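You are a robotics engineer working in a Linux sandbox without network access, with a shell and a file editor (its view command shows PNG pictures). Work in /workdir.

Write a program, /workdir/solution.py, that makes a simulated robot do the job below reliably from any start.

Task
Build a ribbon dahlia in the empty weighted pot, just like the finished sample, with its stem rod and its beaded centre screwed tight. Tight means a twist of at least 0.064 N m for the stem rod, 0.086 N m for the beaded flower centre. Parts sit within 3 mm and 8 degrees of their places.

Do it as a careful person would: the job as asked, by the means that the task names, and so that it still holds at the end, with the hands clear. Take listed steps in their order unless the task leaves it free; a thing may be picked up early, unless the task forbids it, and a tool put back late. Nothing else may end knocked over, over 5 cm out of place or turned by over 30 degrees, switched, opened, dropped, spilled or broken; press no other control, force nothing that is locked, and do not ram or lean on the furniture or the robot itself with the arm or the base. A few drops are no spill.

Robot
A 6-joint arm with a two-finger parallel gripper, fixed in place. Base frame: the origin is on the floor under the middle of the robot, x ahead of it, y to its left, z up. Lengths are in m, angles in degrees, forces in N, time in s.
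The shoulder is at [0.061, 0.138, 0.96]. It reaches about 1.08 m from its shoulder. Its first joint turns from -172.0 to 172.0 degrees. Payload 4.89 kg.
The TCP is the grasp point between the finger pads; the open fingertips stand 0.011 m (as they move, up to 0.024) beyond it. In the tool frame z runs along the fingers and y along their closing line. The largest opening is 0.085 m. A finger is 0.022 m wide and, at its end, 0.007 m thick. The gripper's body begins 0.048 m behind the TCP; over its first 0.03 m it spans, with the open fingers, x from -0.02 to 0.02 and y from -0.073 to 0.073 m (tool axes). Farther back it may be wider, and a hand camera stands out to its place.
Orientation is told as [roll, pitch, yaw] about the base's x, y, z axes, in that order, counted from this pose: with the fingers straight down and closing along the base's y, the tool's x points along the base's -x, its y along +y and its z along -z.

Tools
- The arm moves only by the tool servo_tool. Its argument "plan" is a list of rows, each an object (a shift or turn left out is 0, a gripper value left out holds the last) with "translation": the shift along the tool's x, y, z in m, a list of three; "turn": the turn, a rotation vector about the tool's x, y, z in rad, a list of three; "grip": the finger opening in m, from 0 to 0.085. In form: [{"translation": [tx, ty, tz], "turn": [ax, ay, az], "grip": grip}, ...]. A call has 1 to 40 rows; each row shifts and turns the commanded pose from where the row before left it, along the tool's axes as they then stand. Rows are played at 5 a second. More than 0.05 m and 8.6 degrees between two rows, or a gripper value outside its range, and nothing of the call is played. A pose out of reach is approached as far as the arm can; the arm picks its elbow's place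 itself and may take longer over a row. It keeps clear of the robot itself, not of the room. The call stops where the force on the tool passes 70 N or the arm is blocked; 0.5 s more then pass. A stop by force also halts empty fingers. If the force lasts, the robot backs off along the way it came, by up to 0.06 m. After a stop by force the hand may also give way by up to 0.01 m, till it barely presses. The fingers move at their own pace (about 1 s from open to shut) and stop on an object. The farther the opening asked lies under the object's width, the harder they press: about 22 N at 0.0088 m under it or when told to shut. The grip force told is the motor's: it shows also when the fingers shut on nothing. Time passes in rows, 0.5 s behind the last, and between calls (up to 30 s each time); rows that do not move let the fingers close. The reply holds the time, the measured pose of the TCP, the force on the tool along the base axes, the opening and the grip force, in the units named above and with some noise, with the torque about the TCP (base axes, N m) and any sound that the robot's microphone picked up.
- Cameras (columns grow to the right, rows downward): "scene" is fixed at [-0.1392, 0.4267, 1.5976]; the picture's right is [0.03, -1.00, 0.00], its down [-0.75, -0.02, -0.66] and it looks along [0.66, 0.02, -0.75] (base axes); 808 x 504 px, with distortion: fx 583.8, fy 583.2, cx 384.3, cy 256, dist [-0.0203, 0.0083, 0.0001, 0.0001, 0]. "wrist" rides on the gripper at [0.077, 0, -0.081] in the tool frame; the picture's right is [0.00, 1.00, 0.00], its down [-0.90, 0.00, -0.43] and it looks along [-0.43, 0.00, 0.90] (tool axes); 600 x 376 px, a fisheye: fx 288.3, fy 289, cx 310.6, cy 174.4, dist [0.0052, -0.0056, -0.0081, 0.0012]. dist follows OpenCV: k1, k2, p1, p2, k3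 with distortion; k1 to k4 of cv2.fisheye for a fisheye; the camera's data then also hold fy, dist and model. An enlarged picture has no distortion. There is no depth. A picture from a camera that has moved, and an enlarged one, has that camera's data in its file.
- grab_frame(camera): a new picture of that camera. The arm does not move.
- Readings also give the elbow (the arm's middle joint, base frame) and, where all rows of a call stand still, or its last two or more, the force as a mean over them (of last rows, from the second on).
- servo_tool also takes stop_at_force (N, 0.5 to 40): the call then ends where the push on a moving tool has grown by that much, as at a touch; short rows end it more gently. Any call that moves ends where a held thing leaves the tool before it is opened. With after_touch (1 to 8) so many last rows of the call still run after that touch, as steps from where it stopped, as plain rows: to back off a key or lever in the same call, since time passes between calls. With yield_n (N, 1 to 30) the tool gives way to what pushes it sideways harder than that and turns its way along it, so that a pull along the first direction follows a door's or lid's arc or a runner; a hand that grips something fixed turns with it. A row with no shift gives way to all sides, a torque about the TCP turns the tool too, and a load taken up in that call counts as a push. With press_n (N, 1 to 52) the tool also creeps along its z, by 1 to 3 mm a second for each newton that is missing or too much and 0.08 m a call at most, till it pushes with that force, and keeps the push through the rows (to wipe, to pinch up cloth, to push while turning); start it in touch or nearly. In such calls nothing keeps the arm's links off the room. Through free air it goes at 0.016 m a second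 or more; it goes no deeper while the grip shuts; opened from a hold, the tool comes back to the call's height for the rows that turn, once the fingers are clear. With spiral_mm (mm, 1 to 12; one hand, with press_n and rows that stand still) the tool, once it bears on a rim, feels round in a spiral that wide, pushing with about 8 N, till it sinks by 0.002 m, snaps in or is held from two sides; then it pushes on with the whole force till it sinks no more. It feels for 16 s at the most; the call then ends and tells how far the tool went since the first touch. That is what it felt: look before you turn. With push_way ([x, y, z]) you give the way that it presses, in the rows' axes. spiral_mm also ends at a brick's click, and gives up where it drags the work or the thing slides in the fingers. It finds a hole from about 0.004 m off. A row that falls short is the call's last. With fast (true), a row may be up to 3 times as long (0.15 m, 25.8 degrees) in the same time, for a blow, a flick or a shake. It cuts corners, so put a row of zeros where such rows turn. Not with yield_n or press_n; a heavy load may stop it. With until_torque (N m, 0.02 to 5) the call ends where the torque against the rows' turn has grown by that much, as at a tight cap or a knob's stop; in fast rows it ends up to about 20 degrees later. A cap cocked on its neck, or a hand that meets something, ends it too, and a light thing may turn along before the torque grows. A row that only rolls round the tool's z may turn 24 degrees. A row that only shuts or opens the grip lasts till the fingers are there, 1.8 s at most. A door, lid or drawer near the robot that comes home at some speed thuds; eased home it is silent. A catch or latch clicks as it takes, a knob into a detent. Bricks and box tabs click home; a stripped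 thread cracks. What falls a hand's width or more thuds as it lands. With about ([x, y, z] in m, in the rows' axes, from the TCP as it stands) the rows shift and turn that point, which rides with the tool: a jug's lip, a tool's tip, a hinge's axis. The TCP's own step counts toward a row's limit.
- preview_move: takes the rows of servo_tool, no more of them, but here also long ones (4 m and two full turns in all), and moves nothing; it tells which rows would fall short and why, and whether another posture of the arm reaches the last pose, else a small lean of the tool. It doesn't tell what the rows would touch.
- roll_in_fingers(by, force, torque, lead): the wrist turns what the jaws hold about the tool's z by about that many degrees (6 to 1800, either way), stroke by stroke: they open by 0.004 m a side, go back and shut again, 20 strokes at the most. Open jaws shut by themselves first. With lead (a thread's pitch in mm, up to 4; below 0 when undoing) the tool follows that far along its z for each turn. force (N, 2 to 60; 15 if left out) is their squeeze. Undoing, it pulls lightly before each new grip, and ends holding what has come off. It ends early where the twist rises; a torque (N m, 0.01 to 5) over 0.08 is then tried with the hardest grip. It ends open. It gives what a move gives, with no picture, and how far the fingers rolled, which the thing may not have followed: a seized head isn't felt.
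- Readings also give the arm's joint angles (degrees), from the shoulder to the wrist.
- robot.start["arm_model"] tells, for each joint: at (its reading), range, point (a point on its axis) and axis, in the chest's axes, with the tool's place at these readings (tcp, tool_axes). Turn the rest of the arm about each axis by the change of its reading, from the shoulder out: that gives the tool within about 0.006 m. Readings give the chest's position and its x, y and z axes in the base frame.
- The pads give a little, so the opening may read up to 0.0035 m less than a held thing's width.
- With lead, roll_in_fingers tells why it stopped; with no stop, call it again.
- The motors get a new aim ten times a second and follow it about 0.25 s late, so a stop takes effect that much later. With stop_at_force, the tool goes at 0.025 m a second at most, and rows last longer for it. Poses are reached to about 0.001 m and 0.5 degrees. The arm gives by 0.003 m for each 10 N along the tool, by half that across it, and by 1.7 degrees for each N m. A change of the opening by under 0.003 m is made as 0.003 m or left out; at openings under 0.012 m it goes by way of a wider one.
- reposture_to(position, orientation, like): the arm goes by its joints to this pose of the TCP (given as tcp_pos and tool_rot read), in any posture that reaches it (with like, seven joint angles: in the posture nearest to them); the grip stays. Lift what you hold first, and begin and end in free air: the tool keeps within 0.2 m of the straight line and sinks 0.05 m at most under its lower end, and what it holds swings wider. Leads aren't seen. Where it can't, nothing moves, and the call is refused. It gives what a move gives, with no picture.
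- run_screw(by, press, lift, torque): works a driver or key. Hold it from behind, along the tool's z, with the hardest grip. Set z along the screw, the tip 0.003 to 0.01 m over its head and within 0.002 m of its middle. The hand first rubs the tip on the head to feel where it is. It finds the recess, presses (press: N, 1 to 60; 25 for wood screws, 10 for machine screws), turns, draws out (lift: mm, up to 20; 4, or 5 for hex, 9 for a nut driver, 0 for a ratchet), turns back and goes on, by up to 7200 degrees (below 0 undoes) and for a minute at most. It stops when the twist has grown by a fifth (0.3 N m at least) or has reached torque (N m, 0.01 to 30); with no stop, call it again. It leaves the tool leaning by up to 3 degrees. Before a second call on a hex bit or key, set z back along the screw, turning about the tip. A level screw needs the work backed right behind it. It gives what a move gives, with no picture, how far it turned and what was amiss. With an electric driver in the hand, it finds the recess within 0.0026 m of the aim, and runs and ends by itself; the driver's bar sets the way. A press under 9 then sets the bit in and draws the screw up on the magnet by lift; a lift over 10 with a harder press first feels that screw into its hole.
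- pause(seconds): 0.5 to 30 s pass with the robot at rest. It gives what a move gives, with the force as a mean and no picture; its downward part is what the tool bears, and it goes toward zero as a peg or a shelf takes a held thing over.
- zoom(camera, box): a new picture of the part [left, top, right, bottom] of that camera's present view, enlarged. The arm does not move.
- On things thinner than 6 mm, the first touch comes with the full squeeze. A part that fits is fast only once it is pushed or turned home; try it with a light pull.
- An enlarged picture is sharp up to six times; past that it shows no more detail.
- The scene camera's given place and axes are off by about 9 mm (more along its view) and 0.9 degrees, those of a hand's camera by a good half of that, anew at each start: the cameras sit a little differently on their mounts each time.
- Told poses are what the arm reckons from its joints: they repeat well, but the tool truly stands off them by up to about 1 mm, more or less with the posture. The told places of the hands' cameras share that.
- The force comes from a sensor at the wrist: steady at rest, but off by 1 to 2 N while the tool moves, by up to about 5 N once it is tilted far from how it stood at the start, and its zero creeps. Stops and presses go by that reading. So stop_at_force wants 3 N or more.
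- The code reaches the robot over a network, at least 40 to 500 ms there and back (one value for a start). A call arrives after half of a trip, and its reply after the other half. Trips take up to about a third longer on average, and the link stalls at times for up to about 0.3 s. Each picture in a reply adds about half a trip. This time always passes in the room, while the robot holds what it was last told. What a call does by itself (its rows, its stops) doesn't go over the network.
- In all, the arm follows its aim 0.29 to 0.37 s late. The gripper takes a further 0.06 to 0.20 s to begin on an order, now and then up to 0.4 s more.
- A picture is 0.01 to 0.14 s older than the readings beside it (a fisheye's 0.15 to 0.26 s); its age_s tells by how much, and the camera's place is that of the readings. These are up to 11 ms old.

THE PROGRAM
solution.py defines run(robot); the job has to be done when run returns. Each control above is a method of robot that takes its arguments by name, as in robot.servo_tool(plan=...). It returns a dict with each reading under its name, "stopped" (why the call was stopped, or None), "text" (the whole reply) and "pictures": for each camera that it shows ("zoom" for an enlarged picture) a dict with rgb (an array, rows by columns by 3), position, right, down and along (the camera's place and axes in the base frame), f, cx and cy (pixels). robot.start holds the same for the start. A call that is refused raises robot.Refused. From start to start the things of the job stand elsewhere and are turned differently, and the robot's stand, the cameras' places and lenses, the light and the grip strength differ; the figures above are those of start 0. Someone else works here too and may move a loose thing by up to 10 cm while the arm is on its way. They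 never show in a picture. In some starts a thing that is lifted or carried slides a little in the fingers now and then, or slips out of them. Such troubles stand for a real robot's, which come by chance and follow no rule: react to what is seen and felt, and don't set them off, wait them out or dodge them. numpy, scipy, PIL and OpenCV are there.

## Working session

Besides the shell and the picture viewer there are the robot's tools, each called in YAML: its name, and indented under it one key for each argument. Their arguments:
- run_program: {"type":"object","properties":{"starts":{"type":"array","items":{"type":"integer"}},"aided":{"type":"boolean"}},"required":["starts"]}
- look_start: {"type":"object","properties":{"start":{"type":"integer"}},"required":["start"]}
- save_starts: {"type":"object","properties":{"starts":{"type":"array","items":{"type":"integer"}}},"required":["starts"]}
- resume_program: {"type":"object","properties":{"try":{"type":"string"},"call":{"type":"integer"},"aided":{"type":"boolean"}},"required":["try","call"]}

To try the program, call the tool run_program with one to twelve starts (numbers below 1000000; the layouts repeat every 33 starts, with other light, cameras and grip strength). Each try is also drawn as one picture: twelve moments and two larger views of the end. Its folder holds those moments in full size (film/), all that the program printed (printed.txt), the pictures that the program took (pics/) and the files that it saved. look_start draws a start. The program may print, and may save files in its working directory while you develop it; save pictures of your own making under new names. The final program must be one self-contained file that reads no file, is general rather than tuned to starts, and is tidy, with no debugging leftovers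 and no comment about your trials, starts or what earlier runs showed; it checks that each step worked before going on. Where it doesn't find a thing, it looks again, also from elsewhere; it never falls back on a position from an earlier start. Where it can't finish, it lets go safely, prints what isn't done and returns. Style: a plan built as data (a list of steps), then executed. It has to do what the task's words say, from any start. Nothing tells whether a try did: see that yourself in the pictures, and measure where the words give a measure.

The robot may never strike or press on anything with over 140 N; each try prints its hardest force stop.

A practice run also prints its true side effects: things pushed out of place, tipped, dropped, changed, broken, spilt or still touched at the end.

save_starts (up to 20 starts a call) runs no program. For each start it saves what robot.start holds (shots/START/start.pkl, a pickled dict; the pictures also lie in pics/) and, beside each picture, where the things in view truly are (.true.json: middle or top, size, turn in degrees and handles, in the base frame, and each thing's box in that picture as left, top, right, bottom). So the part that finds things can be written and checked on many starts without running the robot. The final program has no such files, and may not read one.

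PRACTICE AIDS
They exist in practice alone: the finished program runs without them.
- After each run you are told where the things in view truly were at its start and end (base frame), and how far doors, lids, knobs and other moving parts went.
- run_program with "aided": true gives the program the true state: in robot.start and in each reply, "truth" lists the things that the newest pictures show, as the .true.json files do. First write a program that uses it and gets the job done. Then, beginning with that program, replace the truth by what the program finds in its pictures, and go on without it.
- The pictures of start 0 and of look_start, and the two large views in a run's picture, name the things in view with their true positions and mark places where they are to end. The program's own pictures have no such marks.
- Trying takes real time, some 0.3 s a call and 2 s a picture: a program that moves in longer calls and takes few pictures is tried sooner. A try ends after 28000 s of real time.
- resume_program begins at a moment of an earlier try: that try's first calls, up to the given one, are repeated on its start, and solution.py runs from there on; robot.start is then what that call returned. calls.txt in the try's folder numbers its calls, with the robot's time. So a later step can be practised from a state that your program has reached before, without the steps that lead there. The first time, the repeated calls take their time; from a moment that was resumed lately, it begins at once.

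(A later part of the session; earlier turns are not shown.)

View /workdir/view/a.png

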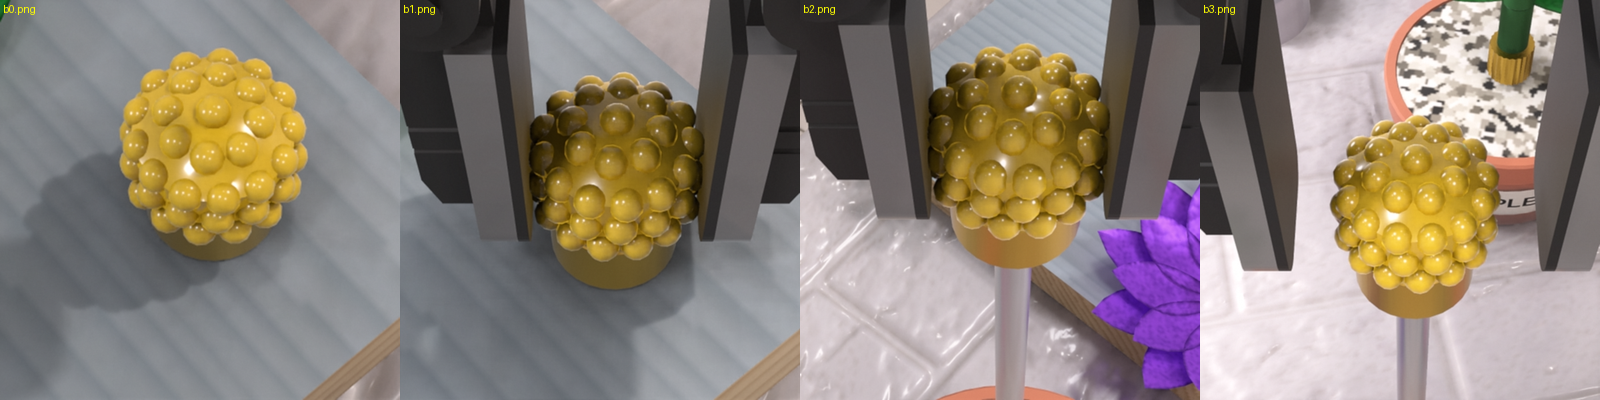

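```bash
cd /workdir; ls; ls runs dev view | head -120; cat dev/m1.py
```

```text
dev
pics
runs
shots
solution.py
start0
view
dev:
base0.py
m1.py
mont.py

runs:
002_start1
004_start0
005_start0
006_start0
007_start0
008_start0
009_start2
010_start2
011_start2
012_start2
013_start2

view:
a.png
b.png
m0.png
m1.png
m2.png
m3.png
m4.png
import numpy as np, cv2, time, pickle
from scipy.spatial.transform import Rotation as Rot
UP=np.array([0,0,1.]); R0=np.diag([-1.,1.,-1.])
def unit(v): return v/np.linalg.norm(v)
def turn(axis,deg): return Rot.from_rotvec(unit(np.asarray(axis,float))*np.radians(deg)).as_matrix()
def rpy2R(r): return Rot.from_euler('xyz',r,degrees=True).as_matrix()@R0
def hand(yaw,lean=0): return rpy2R([0,-lean,yaw])
def heading(P):
    d=np.hypot(P[0]-0.06,P[1]); return np.degrees(np.arctan2(P[1],P[0]-0.06)-np.arcsin(0.133/d))
def stretch(p,R):
    W=p-0.242*R[:,2]-[0.06,0,0.96]; q=np.arctan2(W[1],W[0])-np.arcsin(0.133/np.hypot(W[0],W[1]))
    n=np.array([-np.sin(q),np.cos(q),0]); a=unit(np.cross(R[:,2],n))
    return np.linalg.norm(W-0.1*a-0.133*n)
class Arm:
    def __init__(s,robot):
        s.r=robot; s.upd(robot.start); s.sync(); s.w=robot.start['pictures'].get('wrist') or robot.grab_frame(camera='wrist')['pictures']['wrist']
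    def upd(s,o):
        s.last=o; s.p=np.array(o['tcp_pos']); s.R=rpy2R(o['tool_rot']); s.F=np.array(o['ft_force']); s.T=np.array(o['ft_torque']); return o
    def sync(s): s.cp=s.p.copy(); s.cR=s.R.copy()
    def rows(s,p,R,step=0.045,ang=8.0):
        rv=Rot.from_matrix(s.cR.T@R).as_rotvec(); d=p-s.cp
        n=max(1,int(np.ceil(np.linalg.norm(d)/step)),int(np.ceil(np.degrees(np.linalg.norm(rv))/ang)))
        out=[]; Rc=s.cR; dR=Rot.from_rotvec(rv/n).as_matrix()
        for i in range(n):
            out.append({'translation':(Rc.T@(d/n)).tolist(),'turn':(rv/n).tolist()}); Rc=Rc@dR
        s.cp,s.cR=p.copy(),R.copy()
        return out
    def play(s,rows,**kw):
        for i in range(0,len(rows),40):
            o=s.upd(s.r.servo_tool(plan=rows[i:i+40],**kw))
            if o['stopped']: s.sync(); break
        return o
    def go(s,p,R=None,grip=None,step=0.045,ang=8.0,**kw):
        rows=s.rows(np.array(p,float),s.cR if R is None else R,step,ang)
        if grip is not None: rows[0]['grip']=grip
        return s.play(rows,**kw)
    def settle(s,p,R):
        p=np.array(p,float); o=s.go(p,R)
        for i in range(3):
            if np.abs(s.p-p).max()<0.00062 and np.abs(Rot.from_matrix(s.R@R.T).as_rotvec()).max()<0.005: break
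            s.sync(); o=s.go(p,R)
        return o
    def grip(s,g): return s.play([{'grip':g}])
def save(name,pic):
    pickle.dump(pic,open(name+'.pkl','wb')); cv2.imwrite(name+'.png',pic['rgb'][:,:,::-1])
def project(pic,P):
    P=np.atleast_2d(P)-pic['position']
    x,y,z=P@pic['right'],P@pic['down'],P@pic['along']
    m=pic.get('model'); fy=pic.get('fy',pic['f'])
    if m=='fisheye':
        r=np.hypot(x,y); th=np.arctan2(r,z); k=pic['dist']
        td=th*(1+k[0]*th**2+k[1]*th**4+k[2]*th**6+k[3]*th**8); s=td/np.maximum(r,1e-9)
        u,v=x*s,y*s
    else:
        u,v=x/z,y/z
        if m=='radial':
            k=pic['dist']; r2=u*u+v*v; g=1+k[0]*r2+k[1]*r2**2+k[4]*r2**3
            u,v=u*g+2*k[2]*u*v+k[3]*(r2+2*u*u),v*g+k[2]*(r2+2*v*v)+2*k[3]*u*v
    return np.stack([pic['cx']+pic['f']*u,pic['cy']+fy*v],1)
def wrist_now(a):
    w=a.w; p0=np.array(a.r.start['tcp_pos']); Rs=rpy2R(a.r.start['tool_rot'])
    d=dict(w); M=a.R@Rs.T
    d['position']=a.p+M@(w['position']-p0)
    for k in ('right','down','along'): d[k]=M@w[k]
    return d
def zoom_on(a,P,rad,name=None):
    w=wrist_now(a); c=project(w,P)[0]; h=w['f']*rad/np.linalg.norm(P-w['position'])
    o=a.r.zoom(camera='wrist',box=[float(max(0,c[0]-h)),float(max(0,c[1]-h)),float(min(600,c[0]+h)),float(min(376,c[1]+h))])
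    if name: save(name,o['pictures']['zoom'])
    print(name,o['text'])
    return o['pictures']['zoom']
CAM=np.array([0.077,0,-0.081]); AL=np.array([-0.43,0,0.903])
def aim(P,R,dist): return P-R@(CAM+AL*dist)
def brief(tag,o):
    extra=[l for l in o['text'].split('\n') if not l.startswith(('time','tcp_pos','tool_rot','ft_','grip_width','finger_force','joint','elbow','chest'))]
    print(tag,o['time'],o['tcp_pos'],o['tool_rot'],'F',o['ft_force'],'T',o['ft_torque'],'g',o['grip_width'],o['finger_force'],o['stopped'],extra)
def truth(a,name,P=None):
    o=a.r.grab_frame(camera='wrist')
    r=[t for t in o['truth'] if t['name']==name]
    print('   truth',r); return r
```

View /workdir/start0/pics/000_scene.png

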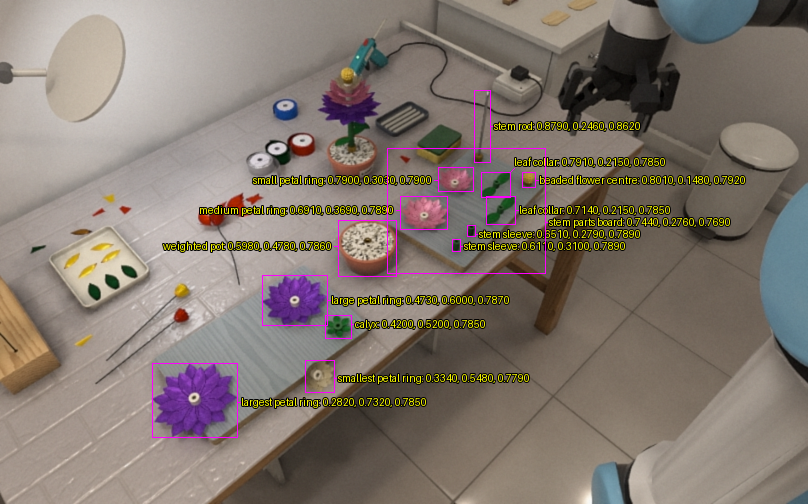

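View /workdir/start0/pics/000_wrist.png

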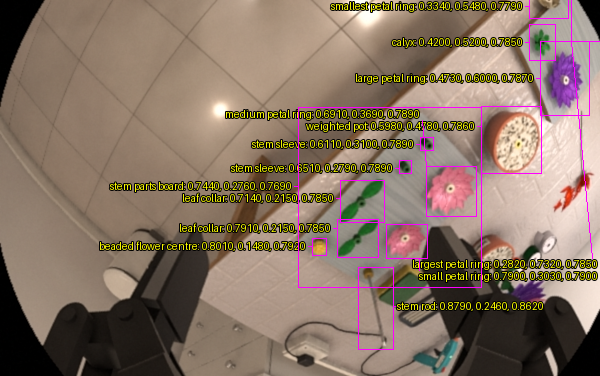

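```bash
cd /workdir; cat shots/0/pics/000_scene.true.json | head -c 3500; echo; cat dev/mont.py; ls runs/005_start0 runs/011_start2 runs/012_start2 runs/006_start0; python -c "
import pickle
s=pickle.load(open('shots/0/start.pkl','rb'))
print({k:(v if k!='pictures' else {c:{kk:(vv if kk!='rgb' else vv.shape) for kk,vv in p.items()} for c,p in v.items()}) for k,v in s.items()})"
```

```text
{"time_s": 0.0, "things": [{"name": "weighted pot", "centre": [0.598, 0.478, 0.786], "size": [0.106, 0.106, 0.052], "yaw": -46.0, "tilt": 0, "foot_top_z": [0.76, 0.812], "box": [338, 220, 396, 276]}, {"name": "stem sleeve", "centre": [0.611, 0.31, 0.789], "size": [0.013, 0.013, 0.022], "yaw": -38.0, "tilt": 0, "foot_top_z": [0.778, 0.8], "box": [452, 239, 460, 251]}, {"name": "leaf collar", "centre": [0.714, 0.215, 0.785], "size": [0.104, 0.024, 0.014], "yaw": -38.0, "tilt": 0, "foot_top_z": [0.778, 0.792], "box": [486, 196, 515, 224]}, {"name": "stem sleeve", "centre": [0.651, 0.279, 0.789], "size": [0.013, 0.013, 0.022], "yaw": -38.0, "tilt": 0, "foot_top_z": [0.778, 0.8], "box": [467, 225, 475, 236]}, {"name": "leaf collar", "centre": [0.791, 0.215, 0.785], "size": [0.104, 0.024, 0.014], "yaw": -38.0, "tilt": 0, "foot_top_z": [0.778, 0.792], "box": [481, 172, 510, 197]}, {"name": "calyx", "centre": [0.42, 0.52, 0.785], "size": [0.048, 0.042, 0.015], "yaw": -47.0, "tilt": 0, "foot_top_z": [0.778, 0.793], "box": [325, 315, 351, 338]}, {"name": "largest petal ring", "centre": [0.282, 0.732, 0.785], "size": [0.132, 0.126, 0.013], "yaw": -124.0, "tilt": 0, "foot_top_z": [0.778, 0.791], "box": [152, 363, 237, 437]}, {"name": "large petal ring", "centre": [0.473, 0.6, 0.787], "size": [0.114, 0.108, 0.018], "yaw": -47.0, "tilt": 0, "foot_top_z": [0.778, 0.796], "box": [262, 275, 327, 325]},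 {"name": "medium petal ring", "centre": [0.691, 0.369, 0.789], "size": [0.093, 0.095, 0.022], "yaw": -38.0, "tilt": 0, "foot_top_z": [0.778, 0.8], "box": [400, 196, 447, 229]}, {"name": "small petal ring", "centre": [0.79, 0.303, 0.79], "size": [0.076, 0.076, 0.024], "yaw": -38.0, "tilt": 0, "foot_top_z": [0.778, 0.802], "box": [438, 167, 473, 191]}, {"name": "smallest petal ring", "centre": [0.334, 0.548, 0.779], "size": [0.051, 0.053, 0.022], "yaw": 51.0, "tilt": 55, "foot_top_z": [0.75, 0.808], "box": [305, 360, 334, 392]}, {"name": "stem rod", "centre": [0.879, 0.246, 0.862], "size": [0.019, 0.019, 0.184], "yaw": -38.0, "tilt": 0, "foot_top_z": [0.77, 0.954], "box": [474, 90, 490, 162]}, {"name": "beaded flower centre", "centre": [0.801, 0.148, 0.792], "size": [0.025, 0.025, 0.028], "yaw": -38.0, "tilt": 0, "foot_top_z": [0.778, 0.806], "box": [522, 172, 535, 187]}, {"name": "stem parts board", "centre": [0.744, 0.276, 0.769], "size": [0.31, 0.19, 0.018], "yaw": -38.0, "tilt": 0, "foot_top_z": [0.76, 0.778], "box": [387, 148, 545, 273]}]}
import sys
from PIL import Image, ImageDraw
def mont(files,out,cols=3,size=500,rot=0):
    rows=(len(files)+cols-1)//cols
    im=Image.new('RGB',(cols*size,rows*size))
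    for i,f in enumerate(files):
        a=Image.open(f).convert('RGB')
        if rot: a=a.rotate(rot)
        s=size/max(a.size); a=a.resize((int(a.size[0]*s),int(a.size[1]*s)),Image.LANCZOS)
        ImageDraw.Draw(a).text((3,3),f.split('/')[-1],fill=(255,255,0))
        im.paste(a,((i%cols)*size,(i//cols)*size))
    im.save(out)
if __name__=='__main__':
    mont(sys.argv[5:],sys.argv[1],int(sys.argv[2]),int(sys.argv[3]),int(sys.argv[4]))
runs/005_start0:
calls.txt
film
film.png
p01.pkl
p01.png
p02.pkl
p02.png
p05.pkl
p05.png
p06.pkl
p06.png
p07.pkl
p07.png
p08.pkl
p08.png
p09.pkl
p09.png
p10.pkl
p10.png
p12.pkl
p12.png
pics
printed.txt
rodfoot.pkl
rodfoot.png
rodtop.pkl
rodtop.png
s0.pkl
s0.png
s1.pkl
s1.png
s2.pkl
s2.png
solution.py

runs/006_start0:
a0.pkl
a0.png
a1.pkl
a1.png
a2.pkl
a2.png
a3.pkl
a3.png
a4.pkl
a4.png
a5.pkl
a5.png
calls.txt
film
film.png
pics
printed.txt
solution.py

runs/011_start2:
c0.pkl
c0.png
c1.pkl
c1.png
calls.txt
film
film.png
g0.pkl
g0.png
g1.pkl
g1.png
g2.pkl
g2.png
g3.pkl
g3.png
g4.pkl
g4.png
g5.pkl
g5.png
g6.pkl
g6.png
g7.pkl
g7.png
g8.pkl
g8.png
g9.pkl
g9.png
h0.pkl
h0.png
h1.pkl
h1.png
h2.pkl
h2.png
h3.pkl
h3.png
h4.pkl
h4.png
h5.pkl
h5.png
h6.pkl
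h6.png
h7.pkl
h7.png
h8.pkl
h8.png
h9.pkl
h9.png
pics
printed.txt
solution.py

runs/012_start2:
calls.txt
film
film.png
k0.pkl
k0.png
k1.pkl
k1.png
k2.pkl
k2.png
k3.pkl
k3.png
k4.pkl
k4.png
k5.pkl
k5.png
k6.pkl
k6.png
k7.pkl
k7.png
k8.pkl
k8.png
pics
printed.txt
solution.py
x.pkl
x.png
{'stopped': None, 'text': 'time: 0.0\ntcp_pos: [0.5445, 0.1325, 1.1123]\ntool_rot: [0.0, 0.1, 0.0]\nft_force: [0.0, 0.0, 0.0]\nft_torque: [0.0, 0.0, 0.0]\ngrip_width: 0.0851\nfinger_force: 0.1\njoint angles: [-0.2, -0.9, 0.0, 95.3, 94.4, 90.0, -0.2]\nelbow: [0.054, 0.0069, 1.3848]\nchest position: [0.0001, -0.0001, 0.9602]\nchest axes: [[1.0, 0.0004, 0.0], [-0.0004, 1.0, 0.0], [0.0, 0.0, 1.0]]', 'time': 0.0, 'tcp_pos': [0.5445, 0.1325, 1.1123], 'tool_rot': [0.0, 0.1, 0.0], 'ft_force': [0.0, 0.0, 0.0], 'ft_torque': [0.0, 0.0, 0.0], 'grip_width': 0.0851, 'finger_force': 0.1, 'joint angles': [-0.2, -0.9, 0.0, 95.3, 94.4, 90.0, -0.2], 'elbow': [0.054, 0.0069, 1.3848], 'chest position': [0.0001, -0.0001, 0.9602], 'chest axes': [[1.0, 0.0004, 0.0], [-0.0004, 1.0, 0.0], [0.0, 0.0, 1.0]], 'pictures': {'scene': {'position': array([-0.1392,  0.4267,  1.5976]), 'right': array([ 0.026 , -0.9997,  0.    ]), 'down': array([-0.7544, -0.0196, -0.6561]), 'along': array([ 0.6559,  0.0171, -0.7546]), 'f': 583.8, 'cx': 384.3, 'cy': 256.0, 'fy': 583.2, 'dist': array([-0.0203,  0.0083,  0.0001,  0.0001,  0.    ]), 'model': 'radial', 'age_s': 0.09, 'rgb': (504, 808, 3)}, 'wrist': {'position': array([0.4666, 0.1321, 1.1941]), 'right': array([-0.001 ,  1.    ,  0.0015]), 'down': array([9.032e-01, 3.000e-04, 4.291e-01]), 'along': array([ 0.4291,  0.0018, -0.9032]), 'f': 288.3, 'cx': 310.6, 'cy': 174.4, 'fy': 289.0, 'dist': array([ 0.0052, -0.0056, -0.0081,  0.0012]), 'model': 'fisheye', 'age_s': 0.224, 'rgb': (376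, 600, 3)}}, 'arm_model': {'at': [-0.21, -0.87, 0.0, 95.34, 94.4, 89.97, -0.18], 'range': [[-170.0, 170.0], [-95.0, 112.0], [0.0, 0.0], [2.0, 164.0], [-66.0, 273.0], [-170.0, 170.0], [-175.0, 175.0]], 'point': [[0.06, 0.0, 0.0], [0.0605, 0.138, 0.0], [0.0605, 0.138, 0.0], [0.0536, 0.007, 0.425], [0.4444, 0.0056, 0.3944], [0.4449, 0.1326, 0.3944], [0.5447, 0.1322, 0.2943]], 'axis': [[0.0, 0.0, 1.0], [0.0037, 1.0, 0.0], [0.0, 0.0, 0.0], [0.0037, 1.0, 0.0], [-0.0037, -1.0, 0.0], [-1.0, 0.0037, 0.0013], [-0.0013, 0.0005, -1.0]], 'slides': [False, False, False, False, False, False, False], 'tcp': [0.5445, 0.1323, 0.1522], 'tool_axes': [[-1.0, 0.0006, 0.0013], [0.0006, 1.0, 0.0005], [-0.0013, 0.0005, -1.0]]}}
```

```bash
cd /workdir; python dev/mont.py view/a.png 4 400 0 runs/005_start0/p0*.png runs/005_start0/p1*.png; python dev/mont.py view/b.png 5 320 0 runs/011_start2/g*.png runs/011_start2/h*.png
```

```text
(no output)
```

View /workdir/view/a.png

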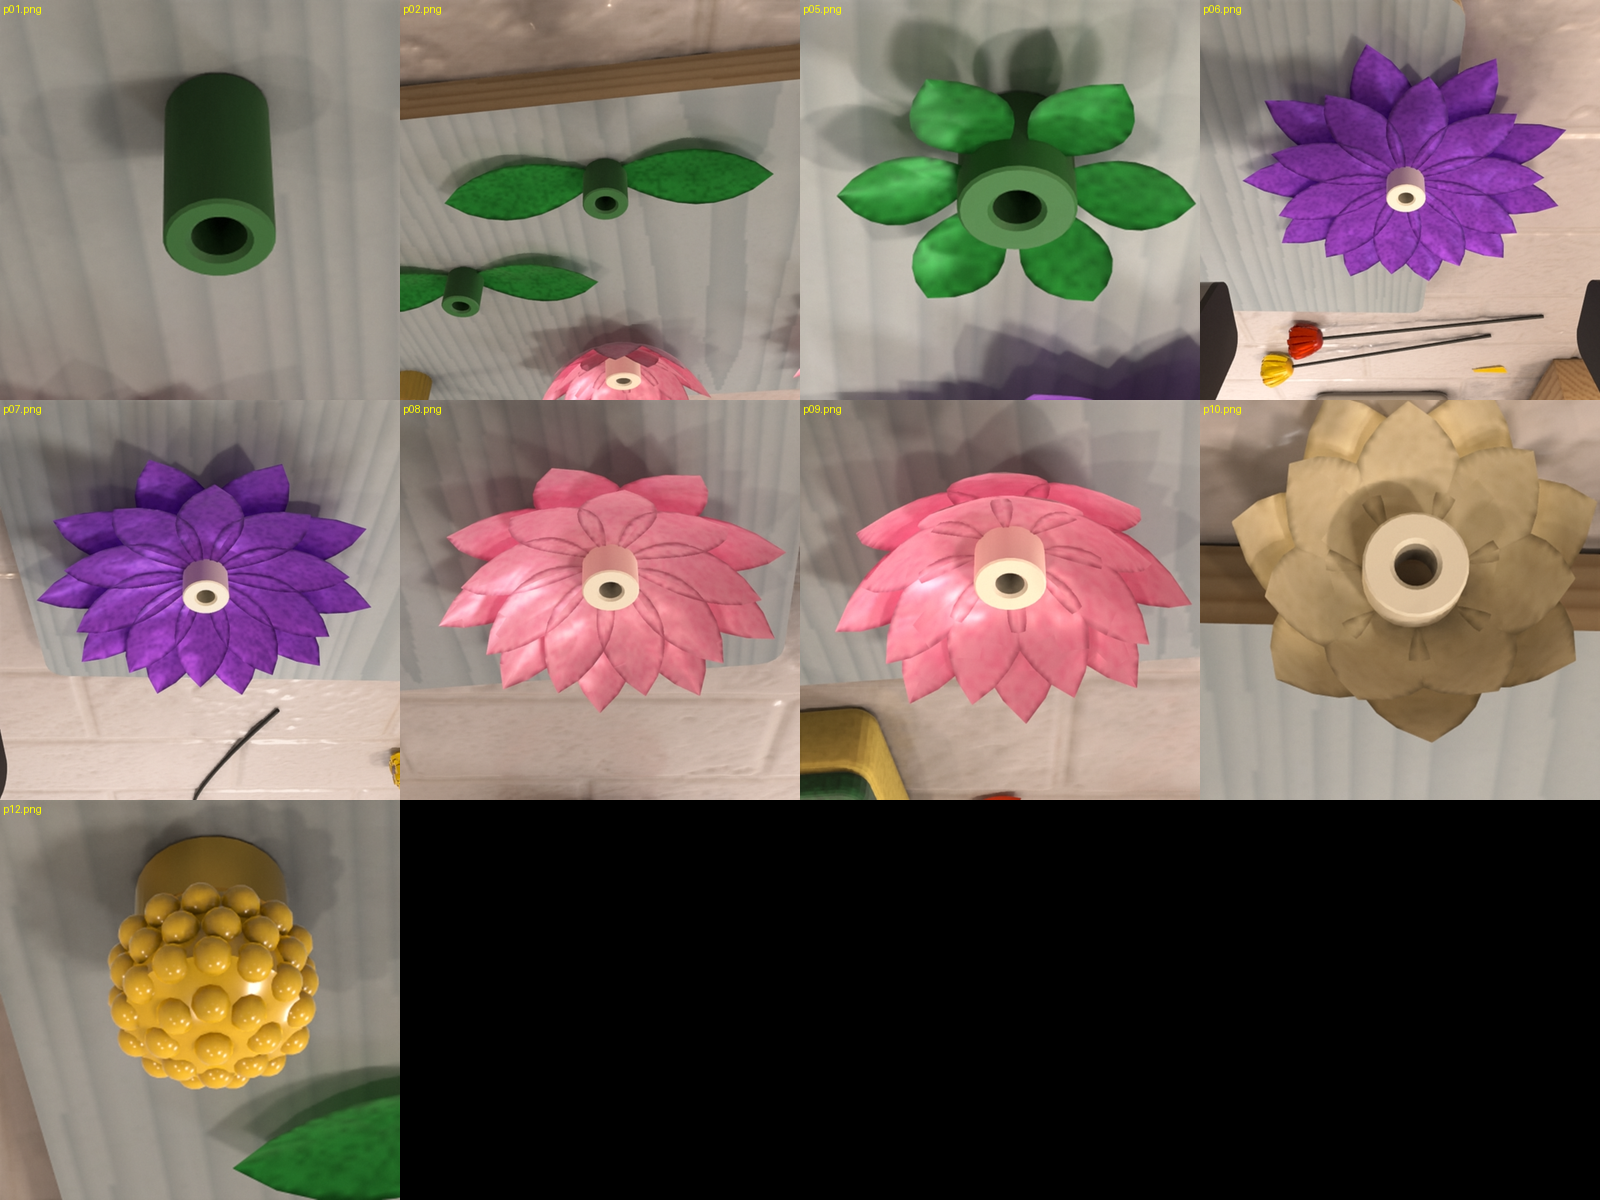

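View /workdir/view/b.png

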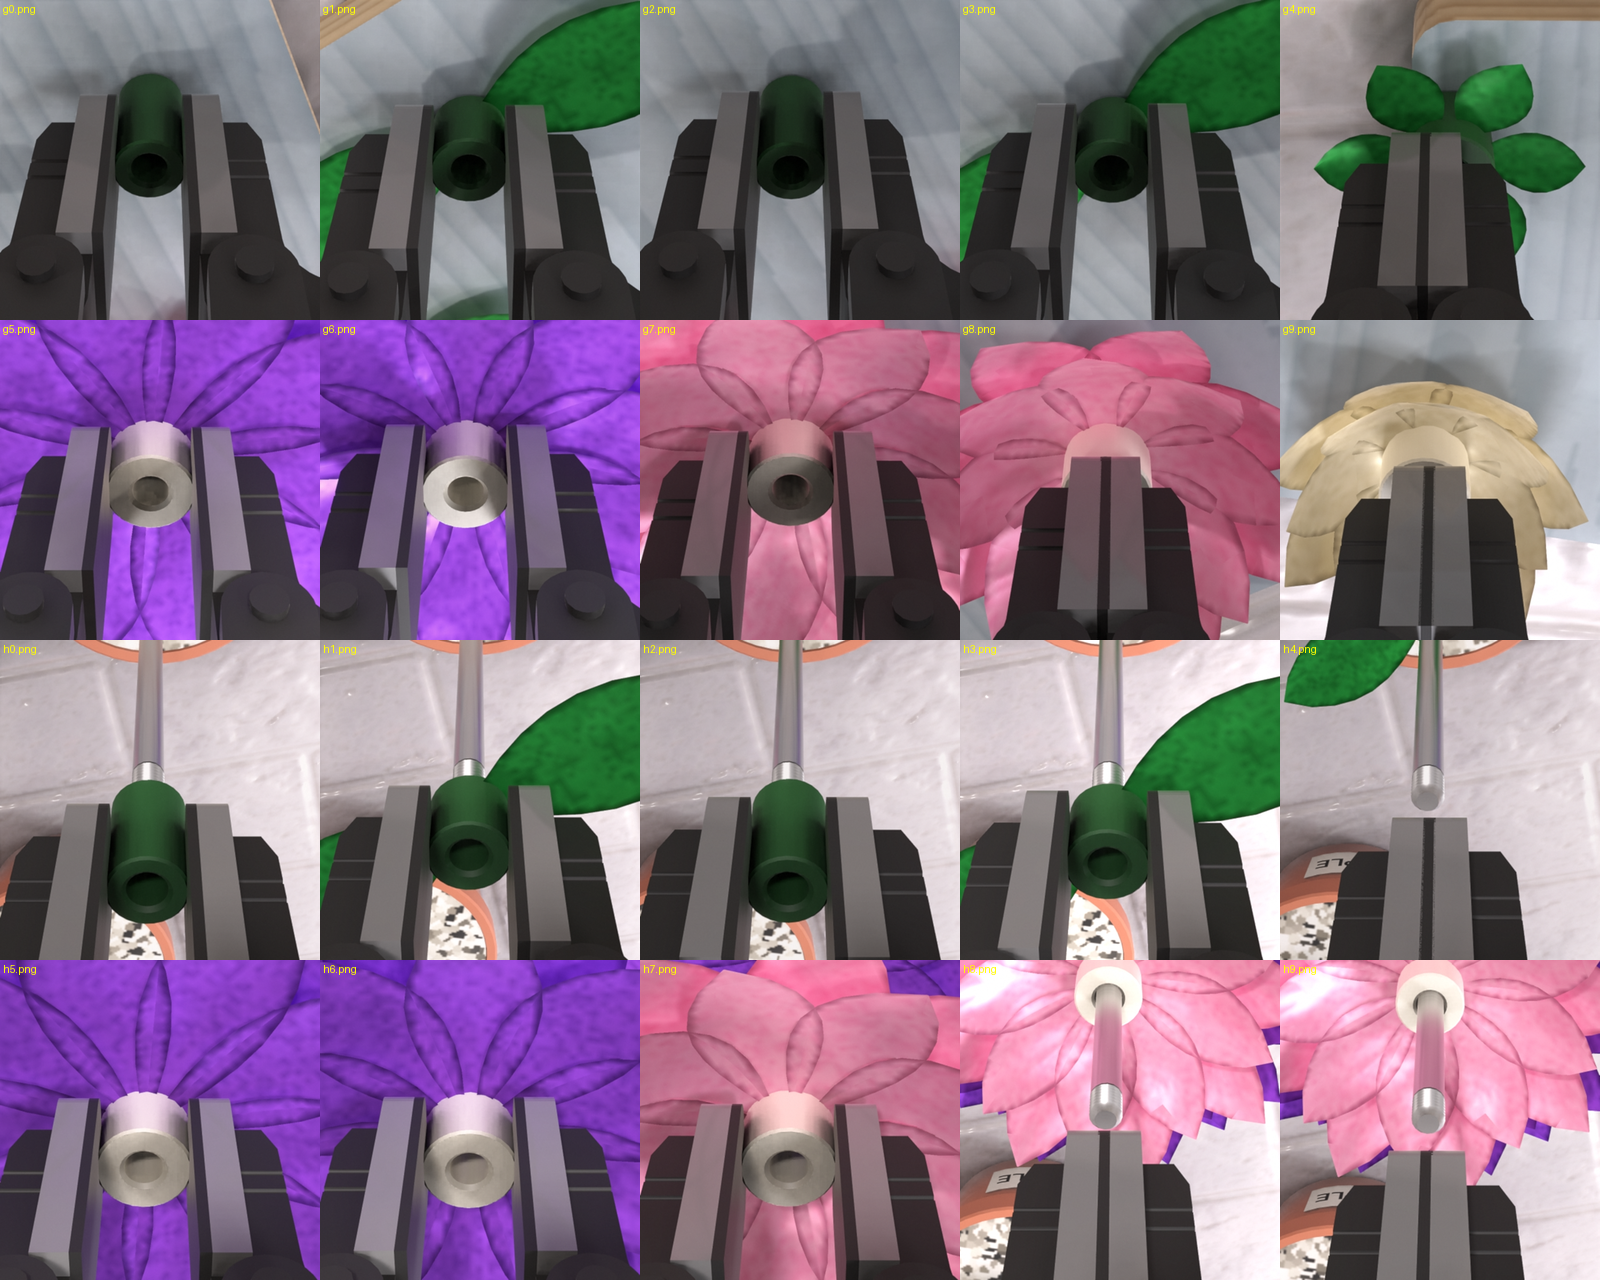

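```bash
cd /workdir; cat > dev/lay.py <<'E'
import json,numpy as np
def truth(s):
    T=[]
    for c in ('scene','wrist'):
        for t in json.load(open(f'/workdir/shots/{s}/pics/000_{c}.true.json'))['things']:
            if not any(u['name']==t['name'] and u['centre']==t['centre'] for u in T): T.append(t)
    return T
if __name__=='__main__':
  for s in range(33):
    T=truth(s); d={}
    for t in T: d.setdefault(t['name'],[]).append(t)
    def f(n):
        if n not in d: return '   -   '.ljust(22)
        t=d[n][0]; c=t['centre']; return f"{c[0]:.2f},{c[1]:.2f},{c[2]:.3f} {t['tilt']:2d}".ljust(21)
    b=d.get('stem parts board',[{'yaw':0}])[0]
    print(f'{s:2d}',f('weighted pot')[:10],f('stem parts board')[:10],int(b['yaw']),f('stem rod')[:10],'|',f('calyx'),f('largest petal ring'),f('large petal ring'),f('smallest petal ring'),len(T))
E
python dev/lay.py; python dev/mont.py view/a.png 4 480 0 $(for s in 1 7 8 13 15 17 18 19 20 27 29 31; do echo shots/$s/pics/000_scene.png; done)
```

```text
 0 0.60,0.48, 0.74,0.28, -38 0.88,0.25, | 0.42,0.52,0.785  0    0.28,0.73,0.785  0    0.47,0.60,0.787  0    0.33,0.55,0.779 55    14
 1 0.71,0.59,    -       0 0.97,0.32, | 0.47,0.66,0.785  0    0.45,0.81,0.785  0    0.59,0.73,0.787  0    0.38,0.70,0.776 47    13
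 2 0.59,0.51, 0.72,0.31, -46 0.85,0.26, | 0.41,0.48,0.785  0    0.27,0.77,0.785  0    0.50,0.60,0.787  0    0.43,0.69,0.789  0    14
 3 0.63,0.55,    -       0 0.89,0.28, | 0.41,0.56,0.785  0    0.31,0.80,0.785  0    0.51,0.67,0.787  0    0.36,0.65,0.789  0    13
 4 0.60,0.66,    -       0 0.85,0.40, | 0.35,0.69,0.785  0    0.28,0.91,0.785  0    0.44,0.77,0.787  0    0.32,0.77,0.789  0    13
 5 0.66,0.66,    -       0 0.93,0.39, | 0.49,0.64,0.785  0    0.36,0.91,0.785  0    0.56,0.76,0.787  0    0.40,0.69,0.789  0    13
 6 0.62,0.61,    -       0 0.90,0.35, | 0.37,0.66,0.785  0    0.30,0.88,0.785  0    0.47,0.73,0.787  0    0.33,0.73,0.789  0    13
 7 0.62,0.69,    -       0 0.90,0.41, | 0.34,0.76,0.785  0    0.33,0.93,0.785  0    0.47,0.80,0.787  0    0.24,0.81,0.777 56    13
 8 0.58,0.64,    -       0 0.88,0.39, | 0.41,0.60,0.770 23    0.36,0.86,0.785  0    0.44,0.73,0.787  0    0.30,0.69,0.780 63    13
 9 0.67,0.65,    -       0 0.93,0.40, | 0.48,0.67,0.785  0    0.31,0.87,0.785  0    0.49,0.83,0.787  0    0.43,0.73,0.789  0    13
10 0.68,0.52,    -       0 0.95,0.27, | 0.44,0.61,0.785  0    0.39,0.78,0.785  0    0.55,0.71,0.787  0    0.35,0.67,0.789  0    13
11 0.63,0.55,    -       0 0.89,0.25, | 0.24,0.69,0.785  0    0.34,0.74,0.785  0    0.51,0.65,0.787  0    0.36,0.58,0.789  0    13
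12 0.59,0.59,    -       0 0.90,0.32, | 0.42,0.62,0.785  0    0.35,0.88,0.785  0    0.51,0.70,0.787  0    0.37,0.70,0.789  0    14
13 0.55,0.62,    -       0 0.83,0.34, | 0.34,0.60,0.770 24    0.26,0.84,0.785  0    0.45,0.74,0.787  0    0.28,0.67,0.789  0    14
14 0.61,0.54,    -       0 0.88,0.27, | 0.40,0.56,0.785  0    0.34,0.78,0.785  0    0.48,0.67,0.787  0    0.29,0.67,0.789  0    14
15 0.58,0.66,    -       0 0.87,0.41, | 0.41,0.64,0.785  0    0.27,0.92,0.782 22    0.46,0.76,0.787  0    0.32,0.74,0.789  0    13
16 0.59,0.57, 0.73,0.36, -46 0.86,0.32, | 0.40,0.63,0.785  0    0.28,0.84,0.785  0    0.46,0.73,0.787  0    0.30,0.62,0.779 57    14
17 0.65,0.58,    -       0 0.93,0.33, | 0.34,0.65,0.769 11    0.33,0.90,0.781 21    0.43,0.78,0.787  0    0.28,0.73,0.777 56    13
18 0.54,0.68, 0.69,0.47, -43 0.82,0.43, | 0.24,0.73,0.767  0    0.30,0.92,0.785  0    0.39,0.79,0.787  0    0.19,0.80,0.777 52    14
19 0.58,0.64,    -       0 0.83,0.32, | 0.34,0.58,0.770 25    0.18,0.83,0.785  0    0.41,0.75,0.787  0    0.26,0.67,0.778 58    14
20 0.59,0.59, 0.72,0.34, -48 0.85,0.29, | 0.38,0.61,0.785  0    0.30,0.80,0.785  0    0.46,0.71,0.787  0    0.22,0.69,0.780 59    14
21 0.63,0.62,    -       0 0.93,0.38, | 0.42,0.65,0.785  0    0.35,0.86,0.785  0    0.51,0.73,0.787  0    0.39,0.73,0.789  0    13
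22 0.61,0.70,    -       0 0.89,0.44, | 0.36,0.71,0.785  0    0.24,0.87,0.785  0    0.44,0.79,0.787  0    0.36,0.91,0.789  0    13
23 0.60,0.61,    -       0 0.88,0.33, | 0.42,0.65,0.785  0    0.31,0.85,0.785  0    0.51,0.72,0.787  0    0.29,0.69,0.780 60    14
24 0.61,0.51,    -       0 0.91,0.29, | 0.39,0.54,0.785  0    0.34,0.75,0.785  0    0.54,0.65,0.787  0    0.30,0.61,0.779 57    13
25 0.70,0.62,    -       0 0.95,0.34, | 0.52,0.61,0.785  0    0.34,0.84,0.785  0    0.58,0.71,0.787  0    0.41,0.68,0.789  0    13
26 0.64,0.58,    -       0 0.89,0.29, | 0.35,0.83,0.785  0    0.29,0.74,0.785  0    0.48,0.63,0.787  0    0.37,0.62,0.789  0    14
27 0.58,0.58, 0.72,0.37, -42 0.86,0.33, | 0.38,0.66,0.785  0    0.23,0.81,0.783 23    0.49,0.69,0.787  0    0.31,0.62,0.775 36    14
28 0.61,0.68, 0.76,0.47, -52 0.89,0.41, | 0.45,0.69,0.785  0    0.33,0.93,0.785  0    0.50,0.80,0.787  0    0.37,0.71,0.778 57    14
29 0.63,0.57,    -       0 0.94,0.29, | 0.45,0.83,0.785  0    0.29,0.80,0.782 22    0.55,0.69,0.787  0    0.42,0.73,0.789  0    13
30 0.54,0.60,    -       0 0.84,0.33, | 0.37,0.83,0.785  0    0.24,0.85,0.784 24    0.46,0.72,0.787  0    0.32,0.65,0.789  0    13
31 0.54,0.57, 0.72,0.36, -39 0.85,0.33, | 0.33,0.59,0.769 13    0.22,0.81,0.785  0    0.43,0.71,0.787  0    0.31,0.69,0.789  0    14
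32 0.50,0.64, 0.59,0.40, -46 0.72,0.35, | 0.30,0.64,0.785  0    0.17,0.88,0.785  0    0.33,0.76,0.787  0    0.21,0.71,0.789  0    14
```

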